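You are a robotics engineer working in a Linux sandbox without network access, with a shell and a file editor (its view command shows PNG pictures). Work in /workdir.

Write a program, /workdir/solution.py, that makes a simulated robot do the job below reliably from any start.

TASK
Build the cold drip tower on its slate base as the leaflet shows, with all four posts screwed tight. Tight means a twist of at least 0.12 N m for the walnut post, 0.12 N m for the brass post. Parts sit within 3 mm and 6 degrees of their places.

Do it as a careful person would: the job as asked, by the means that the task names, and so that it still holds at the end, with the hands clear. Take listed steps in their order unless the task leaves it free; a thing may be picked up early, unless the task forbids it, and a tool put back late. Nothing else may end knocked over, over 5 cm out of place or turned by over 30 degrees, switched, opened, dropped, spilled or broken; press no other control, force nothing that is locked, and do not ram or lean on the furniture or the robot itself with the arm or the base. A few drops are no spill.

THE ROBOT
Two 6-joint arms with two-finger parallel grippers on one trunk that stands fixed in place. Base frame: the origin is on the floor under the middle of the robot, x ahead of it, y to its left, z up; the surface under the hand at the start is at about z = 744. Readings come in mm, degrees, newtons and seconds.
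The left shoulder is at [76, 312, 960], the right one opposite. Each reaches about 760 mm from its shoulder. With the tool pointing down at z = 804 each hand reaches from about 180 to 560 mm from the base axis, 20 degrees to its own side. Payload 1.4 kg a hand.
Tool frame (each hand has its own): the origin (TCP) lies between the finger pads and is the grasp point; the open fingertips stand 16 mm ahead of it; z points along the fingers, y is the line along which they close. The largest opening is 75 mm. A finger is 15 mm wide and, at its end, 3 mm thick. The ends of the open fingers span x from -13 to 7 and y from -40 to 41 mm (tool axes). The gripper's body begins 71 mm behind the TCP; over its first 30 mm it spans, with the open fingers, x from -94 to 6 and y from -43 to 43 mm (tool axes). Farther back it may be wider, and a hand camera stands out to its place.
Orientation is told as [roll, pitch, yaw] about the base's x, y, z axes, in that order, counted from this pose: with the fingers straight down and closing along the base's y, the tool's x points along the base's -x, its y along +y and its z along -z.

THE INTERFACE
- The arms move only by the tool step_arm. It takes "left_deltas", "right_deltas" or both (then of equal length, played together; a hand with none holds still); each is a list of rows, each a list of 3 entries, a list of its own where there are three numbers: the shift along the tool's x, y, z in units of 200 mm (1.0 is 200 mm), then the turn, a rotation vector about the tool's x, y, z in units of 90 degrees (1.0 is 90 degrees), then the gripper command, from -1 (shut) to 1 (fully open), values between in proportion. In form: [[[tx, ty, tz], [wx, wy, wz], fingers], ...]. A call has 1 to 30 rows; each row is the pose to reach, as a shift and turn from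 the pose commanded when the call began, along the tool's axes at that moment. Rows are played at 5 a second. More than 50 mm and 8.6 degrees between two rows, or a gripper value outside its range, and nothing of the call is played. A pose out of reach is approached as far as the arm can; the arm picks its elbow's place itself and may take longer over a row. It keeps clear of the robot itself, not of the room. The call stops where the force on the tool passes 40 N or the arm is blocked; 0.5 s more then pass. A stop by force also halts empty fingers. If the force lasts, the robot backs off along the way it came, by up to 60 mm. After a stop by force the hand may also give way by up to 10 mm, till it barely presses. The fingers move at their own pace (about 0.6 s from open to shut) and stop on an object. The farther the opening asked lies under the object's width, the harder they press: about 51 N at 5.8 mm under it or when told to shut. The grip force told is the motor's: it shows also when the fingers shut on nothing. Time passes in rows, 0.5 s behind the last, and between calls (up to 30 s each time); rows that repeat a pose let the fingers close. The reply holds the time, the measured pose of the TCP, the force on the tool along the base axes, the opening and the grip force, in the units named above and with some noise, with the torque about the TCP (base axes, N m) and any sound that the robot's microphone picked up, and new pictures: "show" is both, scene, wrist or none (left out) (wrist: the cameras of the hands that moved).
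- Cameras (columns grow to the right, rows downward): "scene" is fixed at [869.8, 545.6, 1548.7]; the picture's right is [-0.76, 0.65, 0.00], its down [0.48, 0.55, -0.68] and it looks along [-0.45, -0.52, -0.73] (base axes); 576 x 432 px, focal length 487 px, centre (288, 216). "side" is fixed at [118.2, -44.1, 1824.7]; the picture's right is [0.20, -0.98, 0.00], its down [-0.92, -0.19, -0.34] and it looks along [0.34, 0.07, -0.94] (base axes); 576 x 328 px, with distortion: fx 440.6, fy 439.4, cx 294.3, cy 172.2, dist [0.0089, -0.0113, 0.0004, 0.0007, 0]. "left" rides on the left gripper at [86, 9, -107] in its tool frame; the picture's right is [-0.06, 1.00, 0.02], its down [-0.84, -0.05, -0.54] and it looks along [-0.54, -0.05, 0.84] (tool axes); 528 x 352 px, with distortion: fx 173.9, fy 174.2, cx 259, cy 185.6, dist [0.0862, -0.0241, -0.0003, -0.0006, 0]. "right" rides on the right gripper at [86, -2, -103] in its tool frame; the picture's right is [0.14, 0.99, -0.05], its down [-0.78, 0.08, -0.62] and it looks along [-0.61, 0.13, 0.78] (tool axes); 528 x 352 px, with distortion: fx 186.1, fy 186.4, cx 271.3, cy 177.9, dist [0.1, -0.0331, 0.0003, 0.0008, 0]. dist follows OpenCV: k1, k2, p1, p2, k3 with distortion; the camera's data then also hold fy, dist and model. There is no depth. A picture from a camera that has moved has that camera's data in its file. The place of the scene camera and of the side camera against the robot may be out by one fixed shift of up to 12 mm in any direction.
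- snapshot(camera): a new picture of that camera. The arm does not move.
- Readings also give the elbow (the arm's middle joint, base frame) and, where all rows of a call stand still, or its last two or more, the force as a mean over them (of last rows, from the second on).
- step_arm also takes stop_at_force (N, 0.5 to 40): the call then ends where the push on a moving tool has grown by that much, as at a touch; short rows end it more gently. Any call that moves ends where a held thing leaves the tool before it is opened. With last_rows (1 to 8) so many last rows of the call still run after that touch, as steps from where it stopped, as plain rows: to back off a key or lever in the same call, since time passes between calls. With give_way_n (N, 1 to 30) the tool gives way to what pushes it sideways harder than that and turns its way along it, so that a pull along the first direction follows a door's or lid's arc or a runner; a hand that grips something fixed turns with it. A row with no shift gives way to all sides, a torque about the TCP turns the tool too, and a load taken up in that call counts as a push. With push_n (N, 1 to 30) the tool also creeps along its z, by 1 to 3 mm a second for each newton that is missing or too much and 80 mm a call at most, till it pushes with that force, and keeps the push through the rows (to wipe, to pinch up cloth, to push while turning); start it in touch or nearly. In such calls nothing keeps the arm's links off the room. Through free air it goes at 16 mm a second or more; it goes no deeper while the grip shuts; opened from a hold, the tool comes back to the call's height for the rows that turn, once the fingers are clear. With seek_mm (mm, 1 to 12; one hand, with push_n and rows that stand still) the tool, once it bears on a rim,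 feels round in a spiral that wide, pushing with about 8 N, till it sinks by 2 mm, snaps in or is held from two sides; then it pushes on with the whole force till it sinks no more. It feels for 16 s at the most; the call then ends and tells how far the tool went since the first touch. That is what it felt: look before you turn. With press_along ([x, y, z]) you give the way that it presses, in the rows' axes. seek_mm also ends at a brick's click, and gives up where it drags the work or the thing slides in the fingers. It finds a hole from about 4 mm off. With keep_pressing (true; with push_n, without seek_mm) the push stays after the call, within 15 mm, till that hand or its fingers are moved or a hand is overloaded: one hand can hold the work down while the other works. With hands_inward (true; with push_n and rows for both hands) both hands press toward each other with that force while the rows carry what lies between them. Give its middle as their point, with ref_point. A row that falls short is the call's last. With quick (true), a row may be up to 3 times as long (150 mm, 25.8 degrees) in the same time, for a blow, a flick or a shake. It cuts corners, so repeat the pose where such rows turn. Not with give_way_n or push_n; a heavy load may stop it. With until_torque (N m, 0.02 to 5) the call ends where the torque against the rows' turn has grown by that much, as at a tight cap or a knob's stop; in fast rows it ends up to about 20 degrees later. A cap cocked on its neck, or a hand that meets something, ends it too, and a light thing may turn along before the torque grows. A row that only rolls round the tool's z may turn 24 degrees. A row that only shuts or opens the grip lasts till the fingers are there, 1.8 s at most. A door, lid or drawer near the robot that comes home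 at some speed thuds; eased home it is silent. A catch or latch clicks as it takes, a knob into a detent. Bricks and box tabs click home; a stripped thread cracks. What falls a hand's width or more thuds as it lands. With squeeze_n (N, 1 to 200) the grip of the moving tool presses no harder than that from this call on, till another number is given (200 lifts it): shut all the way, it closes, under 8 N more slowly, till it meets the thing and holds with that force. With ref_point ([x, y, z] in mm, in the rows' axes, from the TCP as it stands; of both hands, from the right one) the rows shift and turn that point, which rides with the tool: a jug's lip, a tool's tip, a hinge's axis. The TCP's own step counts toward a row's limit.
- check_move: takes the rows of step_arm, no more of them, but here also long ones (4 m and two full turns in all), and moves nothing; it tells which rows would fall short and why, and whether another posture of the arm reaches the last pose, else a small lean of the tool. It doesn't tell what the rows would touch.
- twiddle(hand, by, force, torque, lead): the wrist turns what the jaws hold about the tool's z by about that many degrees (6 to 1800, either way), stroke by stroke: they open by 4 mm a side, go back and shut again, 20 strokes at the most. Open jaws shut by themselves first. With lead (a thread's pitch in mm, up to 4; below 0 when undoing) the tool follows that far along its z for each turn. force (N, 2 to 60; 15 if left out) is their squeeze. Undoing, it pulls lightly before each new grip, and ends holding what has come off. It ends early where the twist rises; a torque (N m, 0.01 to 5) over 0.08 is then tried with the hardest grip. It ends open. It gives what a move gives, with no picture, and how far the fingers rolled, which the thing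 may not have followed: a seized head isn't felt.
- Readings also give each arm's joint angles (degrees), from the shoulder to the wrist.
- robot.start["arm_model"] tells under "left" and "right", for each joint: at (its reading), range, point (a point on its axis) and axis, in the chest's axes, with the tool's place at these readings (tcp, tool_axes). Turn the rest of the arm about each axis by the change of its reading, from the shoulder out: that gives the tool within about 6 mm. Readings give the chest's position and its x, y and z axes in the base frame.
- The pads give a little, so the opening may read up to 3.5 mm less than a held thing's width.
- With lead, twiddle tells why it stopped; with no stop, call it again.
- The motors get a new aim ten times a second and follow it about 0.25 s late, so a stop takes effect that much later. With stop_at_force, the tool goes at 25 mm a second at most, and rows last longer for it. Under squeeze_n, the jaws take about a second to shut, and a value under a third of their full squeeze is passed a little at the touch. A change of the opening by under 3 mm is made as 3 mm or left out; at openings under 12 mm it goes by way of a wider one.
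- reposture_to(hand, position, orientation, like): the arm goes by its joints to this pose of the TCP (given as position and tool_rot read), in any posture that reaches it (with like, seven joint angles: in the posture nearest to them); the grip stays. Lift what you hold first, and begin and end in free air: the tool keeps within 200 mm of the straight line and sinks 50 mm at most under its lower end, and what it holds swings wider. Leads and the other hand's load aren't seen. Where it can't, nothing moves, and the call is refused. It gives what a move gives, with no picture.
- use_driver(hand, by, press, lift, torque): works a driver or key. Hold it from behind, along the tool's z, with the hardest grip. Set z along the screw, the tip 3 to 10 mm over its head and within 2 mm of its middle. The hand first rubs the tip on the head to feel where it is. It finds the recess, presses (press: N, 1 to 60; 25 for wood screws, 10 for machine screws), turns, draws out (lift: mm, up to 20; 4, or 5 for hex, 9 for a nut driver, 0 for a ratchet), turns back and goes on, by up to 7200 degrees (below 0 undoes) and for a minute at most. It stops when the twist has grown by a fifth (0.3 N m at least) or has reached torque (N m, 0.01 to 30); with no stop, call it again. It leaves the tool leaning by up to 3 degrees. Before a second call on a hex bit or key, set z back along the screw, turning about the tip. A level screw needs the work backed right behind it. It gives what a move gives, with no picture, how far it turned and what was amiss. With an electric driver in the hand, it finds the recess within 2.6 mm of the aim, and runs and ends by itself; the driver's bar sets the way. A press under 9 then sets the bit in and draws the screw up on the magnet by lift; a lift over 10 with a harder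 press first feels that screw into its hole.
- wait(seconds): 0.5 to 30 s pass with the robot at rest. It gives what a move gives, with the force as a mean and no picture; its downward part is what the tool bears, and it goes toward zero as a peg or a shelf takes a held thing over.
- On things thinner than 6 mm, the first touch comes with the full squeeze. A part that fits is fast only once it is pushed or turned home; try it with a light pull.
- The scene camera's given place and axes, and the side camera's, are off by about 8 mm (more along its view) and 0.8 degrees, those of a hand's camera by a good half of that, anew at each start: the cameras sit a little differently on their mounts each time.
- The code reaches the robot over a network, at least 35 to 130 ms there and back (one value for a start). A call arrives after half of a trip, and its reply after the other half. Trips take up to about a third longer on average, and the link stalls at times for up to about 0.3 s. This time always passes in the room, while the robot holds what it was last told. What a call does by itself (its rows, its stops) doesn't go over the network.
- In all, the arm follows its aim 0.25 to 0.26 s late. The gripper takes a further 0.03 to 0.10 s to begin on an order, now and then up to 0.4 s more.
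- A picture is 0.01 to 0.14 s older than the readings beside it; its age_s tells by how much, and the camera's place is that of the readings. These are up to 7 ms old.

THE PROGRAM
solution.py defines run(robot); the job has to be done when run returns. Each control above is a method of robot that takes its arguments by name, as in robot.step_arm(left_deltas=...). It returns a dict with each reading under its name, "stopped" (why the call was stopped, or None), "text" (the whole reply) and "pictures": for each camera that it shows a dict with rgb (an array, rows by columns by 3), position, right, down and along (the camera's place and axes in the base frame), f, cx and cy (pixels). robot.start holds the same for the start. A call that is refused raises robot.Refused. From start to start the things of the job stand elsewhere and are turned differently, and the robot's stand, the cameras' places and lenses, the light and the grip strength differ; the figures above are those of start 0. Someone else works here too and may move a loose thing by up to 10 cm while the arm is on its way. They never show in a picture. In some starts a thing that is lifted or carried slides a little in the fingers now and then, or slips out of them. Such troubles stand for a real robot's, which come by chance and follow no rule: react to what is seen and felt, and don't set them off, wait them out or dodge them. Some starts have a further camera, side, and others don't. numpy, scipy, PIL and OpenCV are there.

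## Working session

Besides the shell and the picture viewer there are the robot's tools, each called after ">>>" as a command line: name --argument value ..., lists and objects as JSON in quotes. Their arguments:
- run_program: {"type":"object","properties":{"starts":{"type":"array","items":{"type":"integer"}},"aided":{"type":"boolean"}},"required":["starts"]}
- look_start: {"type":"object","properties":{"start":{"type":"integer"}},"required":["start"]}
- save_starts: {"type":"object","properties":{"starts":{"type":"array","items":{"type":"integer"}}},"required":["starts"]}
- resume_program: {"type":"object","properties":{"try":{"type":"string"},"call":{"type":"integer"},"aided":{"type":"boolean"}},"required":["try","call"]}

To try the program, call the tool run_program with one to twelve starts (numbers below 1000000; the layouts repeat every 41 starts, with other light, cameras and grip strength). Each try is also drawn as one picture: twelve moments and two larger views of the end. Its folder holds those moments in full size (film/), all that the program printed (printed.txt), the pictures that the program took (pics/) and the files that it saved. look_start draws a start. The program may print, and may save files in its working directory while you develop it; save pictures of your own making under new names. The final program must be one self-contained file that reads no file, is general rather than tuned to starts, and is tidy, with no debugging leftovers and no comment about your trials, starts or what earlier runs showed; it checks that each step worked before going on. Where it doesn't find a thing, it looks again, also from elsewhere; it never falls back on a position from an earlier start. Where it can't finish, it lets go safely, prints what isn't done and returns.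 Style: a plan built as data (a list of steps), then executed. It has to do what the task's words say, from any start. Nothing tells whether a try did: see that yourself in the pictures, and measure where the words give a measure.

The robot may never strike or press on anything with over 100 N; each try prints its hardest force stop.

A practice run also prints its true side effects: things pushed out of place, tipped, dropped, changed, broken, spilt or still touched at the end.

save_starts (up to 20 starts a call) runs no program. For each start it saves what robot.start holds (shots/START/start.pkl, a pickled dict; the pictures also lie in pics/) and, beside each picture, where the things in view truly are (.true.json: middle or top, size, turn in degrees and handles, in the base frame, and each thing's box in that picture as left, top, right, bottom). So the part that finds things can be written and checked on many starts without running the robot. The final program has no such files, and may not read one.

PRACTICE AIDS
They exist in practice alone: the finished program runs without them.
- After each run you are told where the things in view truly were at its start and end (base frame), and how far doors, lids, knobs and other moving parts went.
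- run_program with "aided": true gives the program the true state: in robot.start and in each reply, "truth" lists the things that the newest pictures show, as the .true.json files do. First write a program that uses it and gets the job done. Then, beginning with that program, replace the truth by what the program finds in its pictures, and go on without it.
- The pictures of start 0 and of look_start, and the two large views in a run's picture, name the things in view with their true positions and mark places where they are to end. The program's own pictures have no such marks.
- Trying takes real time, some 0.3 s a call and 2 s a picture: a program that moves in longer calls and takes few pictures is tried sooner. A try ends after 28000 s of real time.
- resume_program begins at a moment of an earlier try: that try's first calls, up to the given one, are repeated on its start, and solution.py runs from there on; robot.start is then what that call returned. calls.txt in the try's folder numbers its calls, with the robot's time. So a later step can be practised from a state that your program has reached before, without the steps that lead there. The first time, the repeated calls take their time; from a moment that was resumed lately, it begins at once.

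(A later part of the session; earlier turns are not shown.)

View /workdir/tmp/a.png

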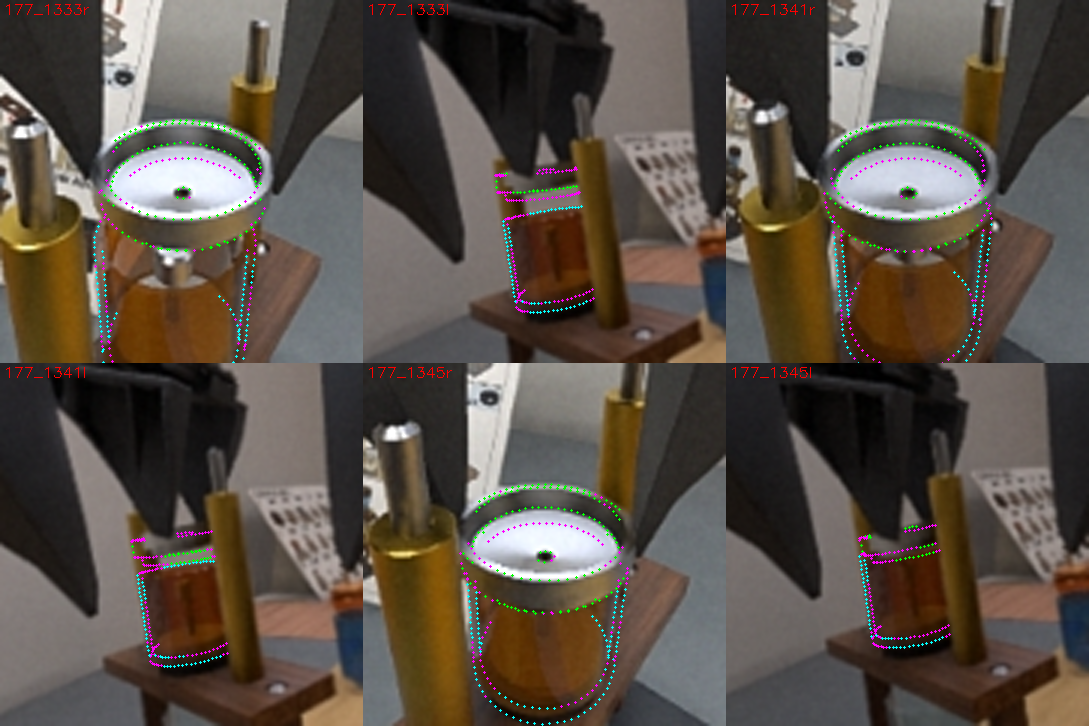

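```bash
cd /workdir && ls && wc -l src/*.py && cat src/i_building.py
```

```text
dev
pics
runs
shots
solution.py
src
start0
tmp
   202 src/a_geometry.py
   326 src/b_shapes.py
   594 src/c_vision.py
   433 src/d_finding.py
   188 src/e_motion.py
   317 src/f_planning.py
    37 src/g_plan.py
   192 src/h_looking.py
   417 src/i_building.py
  2706 total
# ---------------------------------------------------------------- building

ATTEMPTS = 14
FEELING = [1.0, 1.8, 1.4, 2.4, 1.8, 3.0]
HOVER = 8.0
MOST_LOAD = 36.0
CLEAR_SHARE = 0.56
MOST_TURNS = 7
LIGHT_SQUEEZE, FIRM_SQUEEZE = 17, 42
TIGHT_TWIST, AMPLE_TWIST = 0.13, 0.16


class Builder:
    """Carries out the steps of the plan."""

    def __init__(self, robot):
        self.world = World(robot.start)
        self.arms = Arms(robot, self.world)
        self.planner = Planner(self.world, self.arms)
        self.watcher = Watcher(self.world, self.arms, self.planner)
        self.built = {}
        self.grasp = None

    def begin(self):
        self.watcher.survey([step.shape for step in PLAN])
        self.built["base"] = base = self.world.base
        if base.pose[0, 0] < 0:
            base.pose = base.pose @ turn(EZ, 180)

    def carry_out(self, step):
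        """Do one step; each failure is followed by a fresh and somewhat different attempt."""
        failures, mended = [], 0
        for _ in range(ATTEMPTS):
            self.planner.whim = min(len(failures), 4)
            self.watcher.least_share = LEAST_SHARE - 0.03 * min(len(failures), 5)
            try:
                if len(failures) > mended:
                    mended = len(failures)
                    self.recover(failures)
                if step.name not in self.built:
                    self.bring(step)
                if step.name in self.built:
                    if step.screwed:
                        self.screw(step)
                    return
            except Failed as failure:
                failures.append(failure)
        raise failures[-1] if failures else Failed(f"no hand can bring the {step.name} to its place")

    def seat_of(self, step):
        """The step's seat; where no fit guides the part, it lies halfway from its support's middle to the tower's."""
        scale, supports = self.world.scale, [self.built[name] for name in step.on]
        place = np.array([step.x, 0, step.z]) * scale
        if not step.entry:
            place[:2] += inverse(supports[0].pose)[:2, 3] / 2
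        return Seat(supports, shift(place), step.entry * scale, step.clear * scale, step.drop, step.snug,
                    leeway=1.4 + 0.2 * self.planner.whim)

    def loose(self):
        return [t for t in self.world.things if t.shape in GRIPS and t not in self.built.values()]

    def misfit(self, thing, seat):
        """How far a thing is beside and above a seat, and by what angle it is askew."""
        pose = inverse(self.world.goal(seat)) @ self.world.pose_of(thing, self.arms.postures)
        offset = rotated(self.world.goal(seat), pose[:3, 3])
        turned = 0 if thing.shape.round else abs((heading(pose[:, 0]) + 90) % 180 - 90)
        return norm(offset[:2]), offset[2], max(lean(pose), turned)

    def is_seated(self, thing, seat, proud=0.0, strictness=1.0):
        beside, above, askew = strictness * (self.misfit(thing, seat) - proud * EY)
        return (beside < (3.2 if seat.entry else seat.leeway + 0.2)
                and -(6 + proud) * strictness < above < max(2.5, 0.12 * seat.entry) and askew < 4.5)

    def bring(self, step):
        """Carry the step's part to its seat or to a resting place on the way, or set aside a part that hinders this."""
        seat = self.seat_of(step)
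        spares = [self.seat_of(later) for later in PLAN[PLAN.index(step) + 1:][:1] if later.shape is step.shape]
        grasp = self.grasp or self.choose(step.shape, seat, spares)
        thing, proud = grasp.thing, step.drop if step.screwed else 0
        if self.grasp:
            self.put()
        elif thing.seat and thing.seat.snug and not self.is_seated(thing, seat):
            grasp.seat = seat
            self.take(grasp)
            self.press_home([grasp.hand])
        elif not self.is_seated(thing, seat, proud):
            self.lift(self.take(grasp))
            self.put()
        final = grasp.seat.supports == seat.supports and norm((grasp.seat.pose - seat.pose)[:3, 3]) < 5
        if final and not seat.entry:
            self.attach(thing, seat, 0, (2, 2, 0.3, 0.1, 0.1, 0.1), sure=False)
            self.watcher.gauge(thing)
        elif final:
            for strictness in (2, 1.4):
                if not self.is_seated(thing, seat, proud, strictness):
                    self.watcher.examine(thing)
        if thing.shape is not step.shape:
            self.world.reset(thing, self.world.pose_of(thing), FOUND_SPREAD)
        elif self.is_seated(thing, seat, proud):
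            self.built[step.name] = thing
            self.attach(thing, seat, 0, (0.7, 0.7, 0.4 + proud / 2, 0.2, 0.2, 0.4))
            thing.pose = raised(thing.pose, proud)
        elif final:
            raise Failed(f"the {step.name} does not sit in its place")

    def inspect(self, grasp):
        eye = (self.world.pose_of(grasp.thing) @ grasp.way[0] @ self.world.mounts[grasp.hand])[:3, 3]
        return self.watcher.inspect(grasp.thing, grasp.hand, [eye], self.loose())

    def choose(self, shape, seat, spares):
        """A grasp of a loose part of this shape, or of one in its way, that has just been seen from nearby."""
        for _ in range(4):
            things = [t for t in self.loose() if t.shape is shape]
            if not things:
                self.watcher.seek([shape])
                if all(t.shape is not shape for t in self.loose()):
                    self.world.phantoms = []
                    break
                continue
            grasp = max((self.planner.grasp(t, seat, spares) for t in things),
                        key=lambda grasp: grasp.merit + 100 * bool(grasp.thing.seat))
            if self.inspect(grasp):
                aside = self.planner.clearing(grasp.thing, [t for t in self.loose() if t is not grasp.thing])
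                if not aside:
                    return self.planner.grasp(grasp.thing, seat, spares)
                if self.inspect(aside):
                    return self.planner.grasp(aside.thing, aside.seat)
        raise Failed(f"the {shape.name} was not found")

    def take(self, grasp):
        """Close the fingers on a thing; returns the tool's way out with it."""
        world, arms, thing, hand, grip = self.world, self.arms, grasp.thing, grasp.hand, grasp.grip
        if not np.isfinite(grasp.merit):
            raise Failed(f"no hand can take the {thing.shape.name} to its place")

        def stance(back=0.0):
            return backed(world.pose_of(thing) @ grasp.way[0], back)

        self.watcher.park(OTHER[hand])
        arms.grip(hand, grip.opening(world.scale, PICK_SPARE))
        self.watcher.go(hand, stance(BACK))
        self.watcher.expect([hand], [thing])
        arms.glide(hand, stance(BACK - 12), stance(16))
        arms.settle(hand, stance(16), learning=0.3)
        self.watcher.expect([hand], [thing])
        arms.glide(hand, stance(10), stance(), step=4)
        for rise, allowed in ((0, 1.5), (0, 2.2), (0, 3.5), (2, 3.5), (2, 4.5)):
            arms.settle(hand, raised(stance(), rise))
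            if norm((raised(stance(), rise) - arms.tool(hand))[:3, 3]) < allowed:
                break
        else:
            raise Failed(f"the fingers did not get round the {thing.shape.name}")
        width = arms.grip(hand, 0, squeeze_n=grip.squeeze)
        if abs(width - grip.width * world.scale) > 4:
            raise Failed(f"the fingers did not close on the {thing.shape.name}")
        miss = twist_between(np.eye(4), inverse(arms.tool(hand)) @ stance()) * (1, 0, 1, 0, 1, 0)
        way, held = world.pose_of(thing) @ grasp.way, twisted(np.eye(4), miss) @ inverse(grasp.way[0])
        spread = (1.5, 1.2, 1.5, 4, 2, 3) if grip.aside else (1.5, 0.6, 1.5, 1, 2.5, 1)
        world.reset(thing, held, spread, shift(EZ * grip.bite - held[:3, 3]), holder=hand)
        self.grasp = grasp
        return way

    def lift(self, way):
        self.arms.glide(self.grasp.hand, *way[1:], step=5)
        self.check_grip()
        self.watcher.expect([self.grasp.hand], [self.grasp.thing])

    def is_gripping(self):
        return self.arms.postures[self.grasp.hand].opening > self.grasp.grip.width * self.world.scale - 5

    def check_grip(self):
        if not self.is_gripping():
            raise Failed(f"the {self.grasp.thing.shape.name} slipped out of the fingers")

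    def tool_for(self, near, height):
        """The tool's pose that brings the held thing to this height over its seat, turned as little as may be from `near`."""
        thing, goal = self.grasp.thing, raised(self.world.goal(self.grasp.seat), height)
        pose = aligned(near @ thing.pose, goal[:3, 2])
        if not thing.shape.round:
            pose = goal @ turn(EZ, 180 * (pose[:3, 0] @ goal[:3, 0] < 0))
        return shift(goal[:3, 3] - pose[:3, 3]) @ pose @ inverse(thing.pose)

    def look(self, hands, doubt=0.0):
        """Fit the held thing, which may have slid, and its seat; returns the least of their shares."""
        thing = self.grasp.thing
        self.check_grip()
        self.world.loosen(thing.slot, doubt * np.array((1.5, 0.2, 1.5, 0.5, 2, 0.5)), shift(-thing.pose[:3, 3]))
        return self.watcher.expect(hands, [thing] + self.grasp.seat.supports)

    def watch_way(self, hand, seat, way, eyes=()):
        """Bring the other hand to watch this one's way into a seat; returns whether that was possible."""
        return self.watcher.watch(OTHER[hand], raised(self.world.goal(seat), seat.entry + 8)[:3, 3],
                                  [(way[-2] @ self.world.mounts[hand])[:3, 3], *eyes], 25,
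                                  other_way=[*way, raised(way[0], 15), backed(way[-1], BACK)])

    def arrive(self, hand, seat, way):
        """Bring the hand to the start of its way in, and the other hand to watch; returns those that can see."""
        world, watcher, other = self.world, self.watcher, OTHER[hand]
        start = inverse(world.goal(seat)) @ way[0]
        if self.watch_way(hand, seat, way):
            watcher.expect([other], seat.supports)
            corners = watcher.route(hand, world.goal(seat) @ start)
            if corners:
                self.arms.travel(hand, corners)
                return [hand, other]
        watcher.park(other)
        watcher.go(hand, world.goal(seat) @ start)
        return [hand, other] if self.watch_way(hand, seat, way) else [hand]

    def put(self):
        """Lower the held thing into its seat under the eyes of both cameras, or set it down if it is held amiss."""
        arms, hand, seat = self.arms, self.grasp.hand, self.grasp.seat
        way = self.planner.way_in(self.grasp.thing, seat)
        if way is None:
            return self.set_down()
        hands = self.arrive(hand, seat, way)
        self.look(hands, doubt=1)
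        if seat.clear:
            way = way @ inverse(way[-1]) @ self.tool_for(way[-1], seat.drop)
            arms.settle(hand, way[0], learning=0.3)
            self.look(hands)
            arms.glide(hand, *way[1:-2])
        self.press_home(self.enter(way, hands))

    def enter(self, way, hands):
        """Line the held thing up over its seat and feel it in; returns the hands that watch it then."""
        arms, thing, hand, seat = self.arms, self.grasp.thing, self.grasp.hand, self.grasp.seat
        touch, lead = seat.entry or seat.drop, np.zeros(3)

        def tool(height=0.0):
            return self.tool_for(way[-1], touch + height)

        arms.settle(hand, tool(HOVER + 5), learning=0.3)
        unclear = self.look(hands) < CLEAR_SHARE
        for count, radius in enumerate(FEELING):
            arms.settle(hand, tool(HOVER), learning=0.25)
            if (count in (2, 4) or unclear and not count) and self.watch_way(hand, seat, way, [arms.views[OTHER[hand]].eye]):
                hands = [hand, OTHER[hand]]
                self.look(hands, doubt=1)
            self.look(hands)
            if self.misfit(thing, seat)[0] > min(2, seat.leeway + seat.entry):
                arms.settle(hand, tool(HOVER), learning=0.25)
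                self.look(hands)
            if seat.entry > seat.drop:
                arms.feel(hand, tool(), HOVER, min(6, seat.entry + 1.5), radius)
            else:
                arms.lower(hand, shift(lead) @ tool(-seat.entry), seat.entry + HOVER, max(1.5, 0.7 * seat.leeway - seat.drop))
            load = 0
            for _ in range(3 * seat.snug):
                load = arms.lower(hand, tool(), -6, 10, max(load, 0))
            self.look(hands, doubt=0.4)
            if self.has_entered(thing, seat):
                return hands
            miss = self.world.pose_of(thing, arms.postures) - self.world.goal(seat)
            lead[:2] = np.clip(lead[:2] - 0.6 * miss[:2, 3], -3, 3)
        raise Failed(f"the {thing.shape.name} did not go into its place")

    def has_entered(self, thing, seat):
        beside, above, askew = self.misfit(thing, seat)
        above += thing.shape.round * thing.shape.radius * max(0, askew - 3) * RAD
        return (beside < seat.leeway and above < max(2.5, seat.drop + 0.85 * seat.leeway)
                or seat.entry > 0 and beside < 4 and above < max(seat.entry - 3, seat.entry / 2))

    def press_home(self, hands):
        """Bring a thing that has entered its seat all the way down, and let go."""
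        arms, thing, hand, seat = self.arms, self.grasp.thing, self.grasp.hand, self.grasp.seat
        near, load = arms.tool(hand), MOST_LOAD / 3
        for extra in (2, 3, 3, 4, 6, 9) if seat.entry else ():
            above = self.misfit(thing, seat)[1]
            tool = self.tool_for(near, above)
            if seat.snug:
                load = arms.lower(hand, tool, 0, np.clip(above + extra, 1, 20), np.clip(load, 0, MOST_LOAD))
            elif above < 2 or (above < seat.drop + 1.5 and seat.drop > 3.5):
                break
            else:
                arms.lower(hand, tool, 0, min(20, above - seat.drop * (seat.drop > 8)), extra)
            self.look(hands)
        self.let_go(thing, seat)
        arms.glide(hand, backed(arms.tool(hand), BACK), step=6)
        self.watcher.expect(hands, [thing])

    def attach(self, thing, seat, height, spread, sure=True):
        """Note that a thing stands, or is supposed to stand, at this height over a seat."""
        parent = seat.supports[0] if len(seat.supports) == 1 else seat.supports[0].parent
        pose = raised(self.world.goal(seat), height)
        self.world.reset(thing, inverse(self.world.pose_of(parent)) @ pose, spread, parent=parent)
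        thing.seat = None if sure else seat

    def let_go(self, thing, seat):
        hand, above = thing.holder, self.misfit(thing, seat)[1]
        self.arms.grip(hand, self.planner.widest_opening(thing))
        self.arms.droops[hand], self.grasp = DROOP, None
        spread = np.array((1.2, 1.2, 2, 1.5, 1.5, 1)) / (1 + seat.snug)
        self.attach(thing, seat, np.clip(above, 0, 6) / 2, spread, sure=False)

    def screw(self, step):
        """Run a post down in light strokes, each begun with a firm twist, until that twist meets resistance."""
        world, arms, post = self.world, self.arms, self.built[step.name]
        opening = GRIPS[post.shape][0].opening(world.scale, 22)
        hand, holds = self.planner.sweep(post, opening)

        def stroke():
            return shift(world.pose_of(post)[:3, 3]) @ holds

        def look():
            world.loosen(post.slot, (0, 0, 0.8, 0, 0, 0))
            world.loosen(world.base.slot, 2 * LOOSE_DRIFT)
            self.watcher.expect([hand], [post, post.parent])

        def twist():
            arms.follow(hand, stroke()[[1, 2, 2]])
            return arms.reply[hand + "_torque"][2]

        self.watcher.park(OTHER[hand])
        self.watcher.go(hand, backed(stroke()[0], BACK))
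        arms.grip(hand, opening)
        look()
        idle = []
        for _ in range(3):
            arms.glide(hand, stroke()[0])
            idle.append(twist())
        arms.glide(hand, stroke()[0])
        resisted, turned = [], 0
        while sum(felt > AMPLE_TWIST for felt in resisted) < 2 and len(resisted) < 7 and turned < MOST_TURNS * 360:
            look()
            arms.grip(hand, 0, squeeze_n=FIRM_SQUEEZE + 3 * min(sum(felt < AMPLE_TWIST for felt in resisted), 3))
            felt = twist() - np.mean(idle)
            resisted = resisted + [felt] if felt > AMPLE_TWIST / 2 else []
            if not resisted:
                arms.grip(hand, 0, squeeze_n=LIGHT_SQUEEZE)
                arms.follow(hand, stroke()[3:])
            arms.grip(hand, opening)
            back = stroke()[:2 if resisted else -1][::-1]
            arms.follow(hand, back)
            turned += STROKE_STEP * len(back)
        arms.glide(hand, backed(stroke()[0], BACK))
        look()
        self.watcher.examine(post)
        if len(resisted) < 2 or max(resisted) < TIGHT_TWIST or not self.is_seated(post, self.seat_of(step)):
            raise Failed(f"the {step.name} did not come tight")
        self.attach(post, self.seat_of(step), 0, (0.4, 0.4, 0.5, 0.2, 0.2, 0.4))

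    def recover(self, failures):
        """Bring the hands into free air after a failure, and look for what has been lost."""
        world, arms, watcher, failure = self.world, self.arms, self.watcher, failures[-1]
        lost = None
        if self.grasp:
            thing, hand, seat = self.grasp.thing, self.grasp.hand, self.grasp.seat
            arms.grip(hand, 0)
            if not self.is_gripping():
                if self.misfit(thing, seat)[0] < 10:
                    self.attach(thing, seat, 0, (3, 3, 3, 4, 4, 2), sure=False)
                else:
                    lost = thing.shape, watcher.middle(thing)
                    world.things.remove(thing)
                arms.droops[hand], self.grasp = DROOP, None
        for hand in SIDE:
            self.withdraw(hand)
        if lost:
            watcher.seek([lost[0]], lost[1])
        elif isinstance(failure, Missed) and failure.thing in self.built.values():
            if self.grasp:
                watcher.park(self.grasp.hand)
            watcher.seek([BASE], world.base.pose[:3, 3])
        elif isinstance(failure, Missed) and failure.thing in self.loose() and not (self.grasp or failure.thing.seat):
            watcher.forget(failure.thing)
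            watcher.seek([failure.thing.shape], watcher.middle(failure.thing))
        elif self.grasp and len(failures) % 2 == 0:
            self.set_down()

    def withdraw(self, hand):
        arms, planner = self.arms, self.planner
        empty = hand in self.watcher.free_hands()
        if empty and arms.openings[hand] == 0:
            arms.grip(hand, min(FULL_OPENING, arms.postures[hand].opening + RELEASE_SPARE))
        if planner.clearance(hand, arms.joints(hand), planner.tool_balls(hand)) < 8:
            poses = backed(arms.tool(hand), np.linspace(BACK, 8, 7)) if empty else raised(arms.tool(hand), np.linspace(LIFT, 5, 5))
            poses = poses[planner.room(hand, backward(self.world.stands[hand], poses)) > 1]
            if len(poses):
                arms.glide(hand, poses[0], step=6)

    def set_down(self):
        """Put the held thing on any free place."""
        thing = self.grasp.thing
        for drop, lying in product((0, 6), (False, True) if thing.shape.slender else (False,)):
            for seat in self.planner.resting_places(thing, lying, drop):
                if self.planner.way_in(thing, seat) is not None:
                    self.grasp.seat = seat
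                    return self.put()
        raise Failed(f"no place was found to set the {thing.shape.name} down")

    def finish(self):
        """Leave the hands empty and clear of the work."""
        for _ in range(3):
            try:
                for hand in SIDE:
                    self.withdraw(hand)
                if self.grasp and self.is_gripping():
                    self.set_down()
                for hand in SIDE:
                    self.watcher.park(hand)
                return
            except Failed as failure:
                print(f"While clearing the hands: {failure}.")


def run(robot):
    builder, steps = Builder(robot), list(PLAN)
    try:
        builder.begin()
        while steps:
            builder.carry_out(steps[0])
            steps.pop(0)
    except Failed as failure:
        print(f"Stopped, because {failure}. Not done: {', '.join(step.name for step in steps)}.")
    if builder.built:
        builder.finish()
```

```bash
cd /workdir && cat src/f_planning.py src/g_plan.py
```

```text
# ---------------------------------------------------------------- planning

TRAVEL_GAP = 18.0
BODY_GAP = 6.0
ARM_GAP = 24.0
LIFT = 45.0
BACK = 56.0
APPROACH = 16.0
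STROKE_STEP = 8
CRAMPED = 35.0
PICK_SPARE, RELEASE_SPARE = 16.0, 8.0
TILTS = np.r_[-126:-36:12, -36:90:6, 90:140:12]


@dataclass(frozen=True)
class Grip:
    """Where the pads hold a part, its width there, the pads' point along the tool, and the squeeze."""
    height: float
    width: float
    bite: float = 10.0
    squeeze: float = 30.0
    ahead: float = 0.0
    aside: float = 0.0
    cost: float = 0.0

    def opening(self, scale, spare):
        return min(FULL_OPENING, self.width * scale + spare)

    def holds(self, scale, tilts):
        """The tool's pose in the part's frame, for each tilt."""
        return tool_pose(np.array([self.ahead, self.aside, self.height]) * scale, 0, tilts) @ shift(-EZ * self.bite)


DECK_GRIPS = ([Grip(9.5, 58, squeeze=50, ahead=x, cost=abs(x) / 2) for x in (0, -22, 22)]
              + [Grip(8.5, 10.5, squeeze=50, aside=y, cost=8) for y in (-24, 24)])
GRIPS = {
    COASTER: [Grip(8.5, 57, squeeze=20)],
    WALNUT_POST: [Grip(84, 19.8, 4), Grip(70, 19.8, 11, cost=10)],
    SERVER: [Grip(56, 55, 4, 25)],
    LONG_DECK: DECK_GRIPS,
    BRASS_POST: [Grip(87, 18, 4, 50), Grip(70, 18, 11, 50, cost=10)],
    RING: [Grip(15.5, 47.8, squeeze=20)] + [Grip(15.5, 10, squeeze=20, ahead=-1.5, aside=y, cost=3) for y in (-19, 19)],
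    AMBER_GLASS: [Grip(54, 54, 4, 25), Grip(60, 54, 8, 25, cost=3)],
    FILTER: [Grip(38, 13.6, squeeze=50), Grip(35.5, 13.6, 13, 50, cost=10)],
    SPREADER: [Grip(12.5, 55.8, squeeze=20)],
    SHORT_DECK: DECK_GRIPS,
    BLUE_GLASS: [Grip(60, 54, 4, 25)],
    NOZZLE: [Grip(74.5, 14.8), Grip(72, 14.8, 13, cost=10)],
    COVER: [Grip(22, 14)],
    FINIAL: [Grip(16, 18.3), Grip(14, 18.3, 13, cost=10)],
}


@dataclass
class Grasp:
    """One hand's way to take a part: the tool's way out in the part's frame, and the seat that it leads to."""
    thing: Thing
    hand: str
    grip: Grip
    way: np.ndarray
    seat: Seat
    merit: float


def way_out(tools, pose, seat):
    """The poses by which each tool lifts a part; out of a deep seat it leans back, which saves reach."""
    if not seat:
        return raised(tools[..., None, :, :], np.linspace(0, LIFT, 3))
    way = raised(tools[..., None, :, :], np.linspace(0, seat.entry + APPROACH - seat.drop, 3))
    if seat.clear > seat.entry:
        foot = shift(pose[:3, 3])
        leaning = foot @ turn(tools[..., None, :3, 1], np.array([-8, -16, -28])) @ inverse(foot) @ tools[..., None, :, :]
        rises = np.linspace(seat.entry, seat.clear, 4)[1:] + APPROACH - seat.drop
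        way = np.concatenate([way, raised(leaning, rises)], axis=-3)
    return way


class Planner:
    """Finds grasps, viewpoints and ways that keep the arms clear of everything."""

    def __init__(self, world, arms):
        self.world, self.arms = world, arms
        self.random = np.random.default_rng(1)
        self.whim = 0.0

    def tool_balls(self, hand, opening=None, cargo=()):
        """Spheres over the hand and what it carries, given as (shape, pose in the tool) or as held now."""
        world = self.world
        if opening is None:
            opening = self.arms.postures[hand].opening
            cargo = [(t.shape, t.pose) for t in world.things if t.holder == hand]
        return np.concatenate([hand_balls(opening, world.mounts[hand])]
                              + [moved_balls(pose, shape.balls() * world.scale) for shape, pose in cargo])

    def balls_at(self, hand, joints, tool_balls=None):
        tool_balls = self.tool_balls(hand) if tool_balls is None else tool_balls
        return arm_balls(link_frames(self.world.stands[hand], joints), tool_balls)

    def gaps(self, balls, ignore=(), other_arm=None, berth=ARM_GAP, grazing=False):
        """The least distance to any obstacle for each set of spheres; grazing fingers may touch the table."""
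        world = self.world
        centres, radii = balls[..., :3].reshape(-1, 3), balls[..., 3].ravel()
        floor = centres[:, 2] - world.table
        gaps = world.clutter.query(centres, distance_upper_bound=100)[0] - 12
        for thing in world.things:
            if not thing.holder and thing not in ignore:
                pose, shape = world.pose_of(thing), thing.shape
                reach = world.scale * (shape.radius + shape.height * np.sin(lean(pose) * RAD)) + 2 * TRAVEL_GAP
                near = np.flatnonzero(np.abs(centres[:, 1] - pose[1, 3]) < reach + radii)
                near = near[np.abs(centres[near, 0] - pose[0, 3]) < reach + radii[near]]
                distance = shape.distance(placed(inverse(pose), centres[near]) / world.scale) * world.scale
                nearest = floor if shape is BOARD else gaps
                nearest[near] = np.minimum(nearest[near], distance)
        if other_arm is not None:
            for group in (other_arm[other_arm[:, 3] < 15], other_arm[other_arm[:, 3] >= 15]):
                distance, index = cKDTree(group[:, :3]).query(centres, 3, distance_upper_bound=150)
                gaps = np.minimum(gaps, (distance - np.r_[group[:, 3], 0][index]).min(axis=1) - berth)
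        floor = np.where(grazing & (floor > radii * 1.5 - 3), np.inf, floor)
        return (np.minimum(gaps, floor) - radii).reshape(balls.shape[:-1]).min(axis=-1)

    def clearance(self, hand, joints, tool_balls, **options):
        """The same for the arm at true joint angles; the robot's body counts both truly and as the joints read."""
        gaps = self.gaps(self.balls_at(hand, joints, tool_balls), **options)
        for angles in (joints, joints - self.arms.offsets(hand)):
            balls = arm_balls(link_frames(STANDS[hand], angles), tool_balls[:HAND_BALL_COUNT])[..., 3:, :]
            to_body, near = np.full(balls.shape[:-1], np.inf), balls[..., 0] < 250
            to_body[near] = depth_outside(ROBOT_SOLIDS, balls[near, :3]).min(axis=-1) - balls[near, 3]
            gaps = np.minimum(gaps, to_body.min(axis=-1) - BODY_GAP)
        return gaps

    def route(self, hand, goal):
        """Corners of a free way from where the arm is to these true joint angles, or None."""
        stand, start, tool_balls = self.world.stands[hand], self.arms.joints(hand), self.tool_balls(hand)
        other = self.balls_at(OTHER[hand], self.arms.joints(OTHER[hand]))

        def gaps(joints):
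            return self.clearance(hand, joints, tool_balls, other_arm=other)

        ends = np.array([start, goal])
        places, end_gaps = forward(stand, ends)[:, :3, 3], gaps(ends)

        def free(a, b, margin):
            way = np.linspace(a, b, int(np.max(np.abs(b - a) / (1.5, 2, 2, 4, 5, 8))) + 3)
            away = norm(forward(stand, way)[:, None, :3, 3] - places)
            needed = np.minimum(margin, np.min(end_gaps - 2 + np.maximum(away - 40, 0) / 8, axis=1))
            return all(np.all(gaps(way[k::3]) > needed[k::3]) for k in range(3))

        if free(start, goal, TRAVEL_GAP):
            return [goal]
        poses = forward(stand, start + self.random.random((400, 1)).round(1) * (goal - start))
        detours = self.random.normal(size=(400, 6)) * (50, 50, 50, 12, 12, 12) + (-20, 0, 90, 0, -12, 0)
        vias = backward(stand, twisted(poses, detours * self.random.uniform(0.3, 2.5, (400, 1))))
        vias = vias[self.room(hand, vias) > 3]
        vias = vias[np.argsort(norm(vias - start) + norm(vias - goal))]
        vias = vias[gaps(vias) > TRAVEL_GAP + 5]
        vias = vias[::len(vias) // 60 + 1]
        for margin in (TRAVEL_GAP, TRAVEL_GAP / 2):
            firsts, lasts = [], []
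            for via in vias:
                first, last = free(start, via, margin), free(via, goal, margin)
                if first and last:
                    return [via, goal]
                firsts, lasts = firsts + [via] * first, lasts + [via] * last
            for first, last in sorted(product(firsts, lasts), key=lambda pair: norm(pair[0] - pair[1]))[:60]:
                if free(first, last, margin):
                    return [first, last, goal]
        return None

    def room(self, hand, joints):
        """How far the joints are from their ends, both truly and as they read."""
        return np.minimum(joint_room(joints), joint_room(joints - self.arms.offsets(hand)))

    def stances(self, hand, thing, seat, holds, opening, ignore=()):
        """For each hold, the merit and the tool's way out of the best stance at a seat, or where the thing is."""
        world, shape, balls = self.world, thing.shape, self.tool_balls(hand, opening)
        pose = raised(world.goal(seat), seat.drop) if seat else world.pose_of(thing)
        tools = pose @ turn(EZ, np.arange(0, 360, 10 if shape.round else 180)) @ holds[:, None]
        ways = way_out(tools, pose, seat or thing.seat)
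        joints = backward(world.stands[hand], np.concatenate([ways, backed(tools[:, :, None], (BACK / 2, BACK))], axis=2))
        room = self.room(hand, joints).min(axis=-1)
        body = moved_balls(holds, balls[2 * len(FINGER_BALLS):]) / world.scale
        apart = np.all(shape.distance(body[..., :3]) > body[..., 3] + 2, axis=1)
        tilts, rolls = heading(-tools[..., 2, [2, 0]]), np.abs(tools[..., 2, 1])
        fit = (room > 2) & (np.abs(tilts) < 96) & (rolls < 0.5) & apart[:, None] & (pose[1, 3] * SIDE[hand] > -260)
        merits = np.full(room.shape, -np.inf)
        if fit.any():
            gaps = self.clearance(hand, joints[fit], balls, ignore=[thing, *ignore], grazing=True).min(axis=-1)
            wrist = np.abs(joints[fit][:, 0, 4:]).sum(axis=-1)
            merits[fit] = np.where(gaps > 0.5, -40 / np.clip(gaps, 0.5, 15) - 40 / room[fit] - wrist / 80, -np.inf)
        merits += self.whim * self.random.normal(size=merits.shape) - ((tilts - 15) / 31) ** 2 - 20 * rolls ** 2
        return merits.max(axis=1), ways[np.arange(len(holds)), merits.argmax(axis=1)]

    def all_stances(self, thing, place, spare, ignore=()):
        """The same for each hand and grip, and each tilt."""
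        scale = self.world.scale
        found = [self.stances(hand, thing, place, grip.holds(scale, TILTS), grip.opening(scale, spare), ignore)
                 for hand, grip in product(SIDE, GRIPS[thing.shape])]
        return [np.array(column) for column in zip(*found)]

    def way_in(self, thing, seat):
        """The tool's poses that bring a held thing down to a seat, or None."""
        opening = self.arms.postures[thing.holder].opening + RELEASE_SPARE / 2
        merits, ways = self.stances(thing.holder, thing, seat, inverse(thing.pose)[None], opening)
        return ways[0, ::-1] if np.isfinite(merits[0]) else None

    def resting_places(self, thing, lying=False, drop=0.0, berth=-np.inf):
        """Some free seats for a part on the table, the boards and the base, or in its holder."""
        world, shape = self.world, thing.shape
        seats = [Seat([t], np.eye(4), HOLDER.height * world.scale) for t in world.things
                 if t.shape is HOLDER and shape is NOZZLE and not lying]
        attitude = lying_attitude(shape, world.scale) if lying else np.eye(4)
        slabs = [t for t in world.things if t.shape in (BASE, BOARD) and not lying]
        for support, height in [(world.base, 0)] + [(t, 2 * t.shape.box[2] * world.scale) for t in slabs]:
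            spots = at_height(self.random.uniform((230, -520), (560, 520), (1500, 2)), support.pose[2, 3] + height)
            poses = shift(spots) @ turn(EZ, self.random.uniform(-90, 90, len(spots))) @ attitude
            balls = moved_balls(poses, shape.balls() * world.scale)
            if height:
                extent = np.abs(placed(inverse(support.pose), balls[..., :3])[..., :2])
                free = (extent < support.shape.box[:2] * world.scale - 6).all(axis=(1, 2))
            else:
                free = (on_map(world.bare, balls) > 12).all(axis=1)
            for peg in world.pegs:
                free &= (norm(balls[..., :2] - peg).min(axis=1) > 12) & (norm(spots[:, :2] - peg) > shape.radius)
            for other in world.things:
                if other.shape is not BOARD and not other.holder:
                    free &= norm((spots - world.pose_of(other)[:3, 3])[:, :2]) > other.shape.radius + berth
            poses, balls = poses[free], balls[free]
            balls[..., 2] += 12
            poses = poses[self.gaps(balls, [thing]) > 9][:24]
            poses = poses[np.argsort(np.abs(poses[:, 1, 3]) * self.random.random(len(poses)))[:12 if lying else 5]]
            seats += [Seat([support], inverse(support.pose) @ pose, drop=drop) for pose in poses]
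        return seats

    def grasp(self, thing, seat, spare_seats=None):
        """The best way to take a part to a seat; with spare seats, also to a place from where that is easier."""
        pose, kinds = self.world.pose_of(thing), list(product(SIDE, GRIPS[thing.shape]))
        costs = np.array([[grip.cost] for _, grip in kinds])
        picks, ways = self.all_stances(thing, None, PICK_SPARE)
        places, _ = self.all_stances(thing, seat, RELEASE_SPARE)
        merits, target = picks + places - costs, seat
        if spare_seats is not None and merits.max() < picks.max() + places.max() - 20:
            rests = spare_seats + self.resting_places(thing) + (self.resting_places(thing, True) if is_lying(pose) else [])
            for rest in rests:
                there, _ = self.all_stances(thing, rest, PICK_SPARE)
                detour = picks + there - costs + np.max(there + places - costs) - 8 - rest.entry / 4
                if detour.max() > merits.max():
                    merits, target = detour, rest
        best = np.unravel_index(merits.argmax(), merits.shape)
        return Grasp(thing, *kinds[best[0]], inverse(pose) @ ways[best], target, merits[best])

    def clearing(self, thing, neighbours):
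        """If a part stands too cramped, a grasp that sets the most hindering of its neighbours aside."""
        def ease(*gone):
            return self.all_stances(thing, None, PICK_SPARE, gone)[0].max()

        cramped, pose = ease(), self.world.pose_of(thing)
        if cramped < ease(*neighbours) - CRAMPED:
            nearest = sorted(neighbours, key=lambda t: norm((self.world.pose_of(t) - pose)[:2, 3]) - t.shape.height)[:4]
            for other, berth in product(sorted(nearest, key=ease, reverse=True), (110, 60)):
                grasps = [self.grasp(other, rest) for rest in self.resting_places(other, berth=berth)]
                if any(grasp.merit > max(cramped, -2 * CRAMPED) for grasp in grasps):
                    return max(grasps, key=lambda grasp: grasp.merit)
        return None

    def sweep(self, post, opening):
        """The hand and its poses about the post's foot, in clockwise order, of the best stroke for screwing."""
        tilts, best = np.arange(-12, 67, 6), (-np.inf,)
        holds = turn(EZ, np.arange(200, -201, -STROKE_STEP)) @ GRIPS[post.shape][0].holds(self.world.scale, tilts)[:, None]
        tools = backed((shift(self.world.pose_of(post)[:3, 3]) @ holds)[:, :, None], (0, BACK))
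        for hand in SIDE:
            joints = backward(self.world.stands[hand], tools)
            gaps = self.clearance(hand, joints, self.tool_balls(hand, opening), ignore=[post])
            fit = (self.room(hand, joints) > (5, 2)).all(axis=-1) & (gaps > 7).all(axis=-1)
            for k, row in enumerate(fit):
                ends = np.flatnonzero(np.diff(np.r_[0, row, 0])).reshape(-1, 2)
                for first, last in ends[ends[:, 1] - ends[:, 0] > 5]:
                    best = max(best, (np.log(last - first) - abs(tilts[k]) / 40, hand, k, first, last))
        if len(best) == 1:
            raise Failed(f"no hand can turn the {post.shape.name}")
        _, hand, k, first, last = best
        return hand, holds[k, first:last]

    def widest_opening(self, thing):
        """How far the hand that holds a thing may open where it is."""
        hand = thing.holder
        openings = np.minimum(self.arms.postures[hand].opening + np.array([PICK_SPARE, 12, RELEASE_SPARE]), FULL_OPENING)
        gaps = [self.clearance(hand, self.arms.joints(hand), self.tool_balls(hand, opening), ignore=[thing], grazing=True)
                for opening in openings]
        return openings[np.argmax(np.array(gaps) > min(3, gaps[-1] - 1))]

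    def viewpoint(self, hand, target, other_arm, eyes, steepness, lowest):
        """True joint angles from which the hand's camera sees the target, and not as the given eyes do."""
        world, view, count = self.world, self.arms.views[hand], 12000
        azimuth, elevation, distance, pan, dip = self.random.uniform(
            (0, -5, 135, -45, -5), (360, 85, 380, 45, 50), (count, 5)).T
        ways = (turn(EZ, azimuth) @ turn(EY, elevation))[:, :3, 0]
        tools = tool_pose(target - ways * distance[:, None], azimuth + pan, 90 - elevation - dip)
        tools = tools @ shift(-world.mounts[hand][:3, 3])
        joints = backward(world.stands[hand], tools)
        surroundings = target + np.r_[28 * np.eye(3), -28 * np.eye(3), list(product((-60, 60), (-60, 60), (-40, -130)))]
        surroundings[6:, 2] = np.maximum(surroundings[6:, 2], world.table)
        seen = view.sees(placed(view.pose @ inverse(tools @ world.mounts[hand]), surroundings))[1]
        merits = -distance / 50 - np.abs(elevation - steepness) / 20 - norm(joints - self.arms.joints(hand)) / 150
        merits += seen.sum(axis=1) / 3 - norm(joints[:, 3:]) / 70
        merits += 6 * np.min([norm(np.cross(ways, unit(target - eye))) for eye in eyes], axis=0, initial=1)
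        fit = (self.room(hand, joints) > 3) & seen[:, :6].all(axis=1) & (tools[:, 2, 3] > world.table + lowest)
        order = np.argsort(-merits)
        without_cargo = other_arm[other_arm[:, 3] >= FINGER_BALLS[:, 3].min()]
        for first in range(0, fit.sum(), 300):
            best = order[fit[order]][first:first + 300]
            sights = target - ways[best, None] * np.linspace(36, distance[best], 40, axis=1)[..., None]
            good = self.gaps(at_height(sights, 0), other_arm=without_cargo, berth=5) > 1
            good &= depth_outside(ROBOT_SOLIDS, sights).min(axis=(1, 2)) > 16
            good &= self.clearance(hand, joints[best], self.tool_balls(hand), other_arm=other_arm) > TRAVEL_GAP + 6
            if good.any():
                return joints[best[good][0]]
        return None
# -------------------------------------------------------------------- plan

@dataclass(frozen=True)
class Step:
    """Put a part on earlier ones, at x and z in their frames; the other figures are those of a Seat."""
    name: str
    shape: Shape
    on: list
    x: float
    z: float
    entry: float
    clear: float = 0.0
    drop: float = 0.0
    snug: bool = False
    screwed: bool = False


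PLAN = [
    Step("cork coaster", COASTER, ["base"], 0, BASE_TOP, 3.5, drop=4),
    Step("first walnut post", WALNUT_POST, ["base"], WALNUT_X, BASE_TOP, 11, drop=4, screwed=True),
    Step("second walnut post", WALNUT_POST, ["base"], -WALNUT_X, BASE_TOP, 11, drop=4, screwed=True),
    Step("glass server", SERVER, ["cork coaster"], 0, COASTER.height, 0),
    Step("long deck", LONG_DECK, ["first walnut post", "second walnut post"], 0, WALNUT_TOP, 10.5),
    Step("first brass post", BRASS_POST, ["long deck"], BRASS_X, DECK_TOP, 11, drop=4, screwed=True),
    Step("second brass post", BRASS_POST, ["long deck"], -BRASS_X, DECK_TOP, 11, drop=4, screwed=True),
    Step("lower seat ring", RING, ["long deck"], 0, DECK_TOP - 7.8, 7.8, drop=5),
    Step("amber glass", AMBER_GLASS, ["lower seat ring"], 0, RING.height - 14, 14),
    Step("white filter", FILTER, ["amber glass"], 0, GLASS_FLOOR, AMBER_GLASS.height - GLASS_FLOOR, snug=True),
    Step("drip spreader", SPREADER, ["amber glass"], 0, AMBER_GLASS.height - 5.6, 5.6, drop=3),
    Step("short deck", SHORT_DECK, ["first brass post", "second brass post"], 0, BRASS_TOP, 23),
    Step("upper seat ring", RING, ["short deck"], 0, DECK_TOP - 7.8, 7.8, drop=5),
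    Step("blue glass", BLUE_GLASS, ["upper seat ring"], 0, RING.height - 14, 14),
    Step("drip nozzle", NOZZLE, ["blue glass"], 0, GLASS_FLOOR - 26, 26, BLUE_GLASS.height - GLASS_FLOOR + 26, drop=17),
    Step("walnut cover", COVER, ["blue glass"], 0, BLUE_GLASS.height - 6, 6),
    Step("first finial", FINIAL, ["first brass post"], 0, BRASS_TOP + DECK_TOP, 11, drop=3),
    Step("second finial", FINIAL, ["second brass post"], 0, BRASS_TOP + DECK_TOP, 11, drop=3),
]
```

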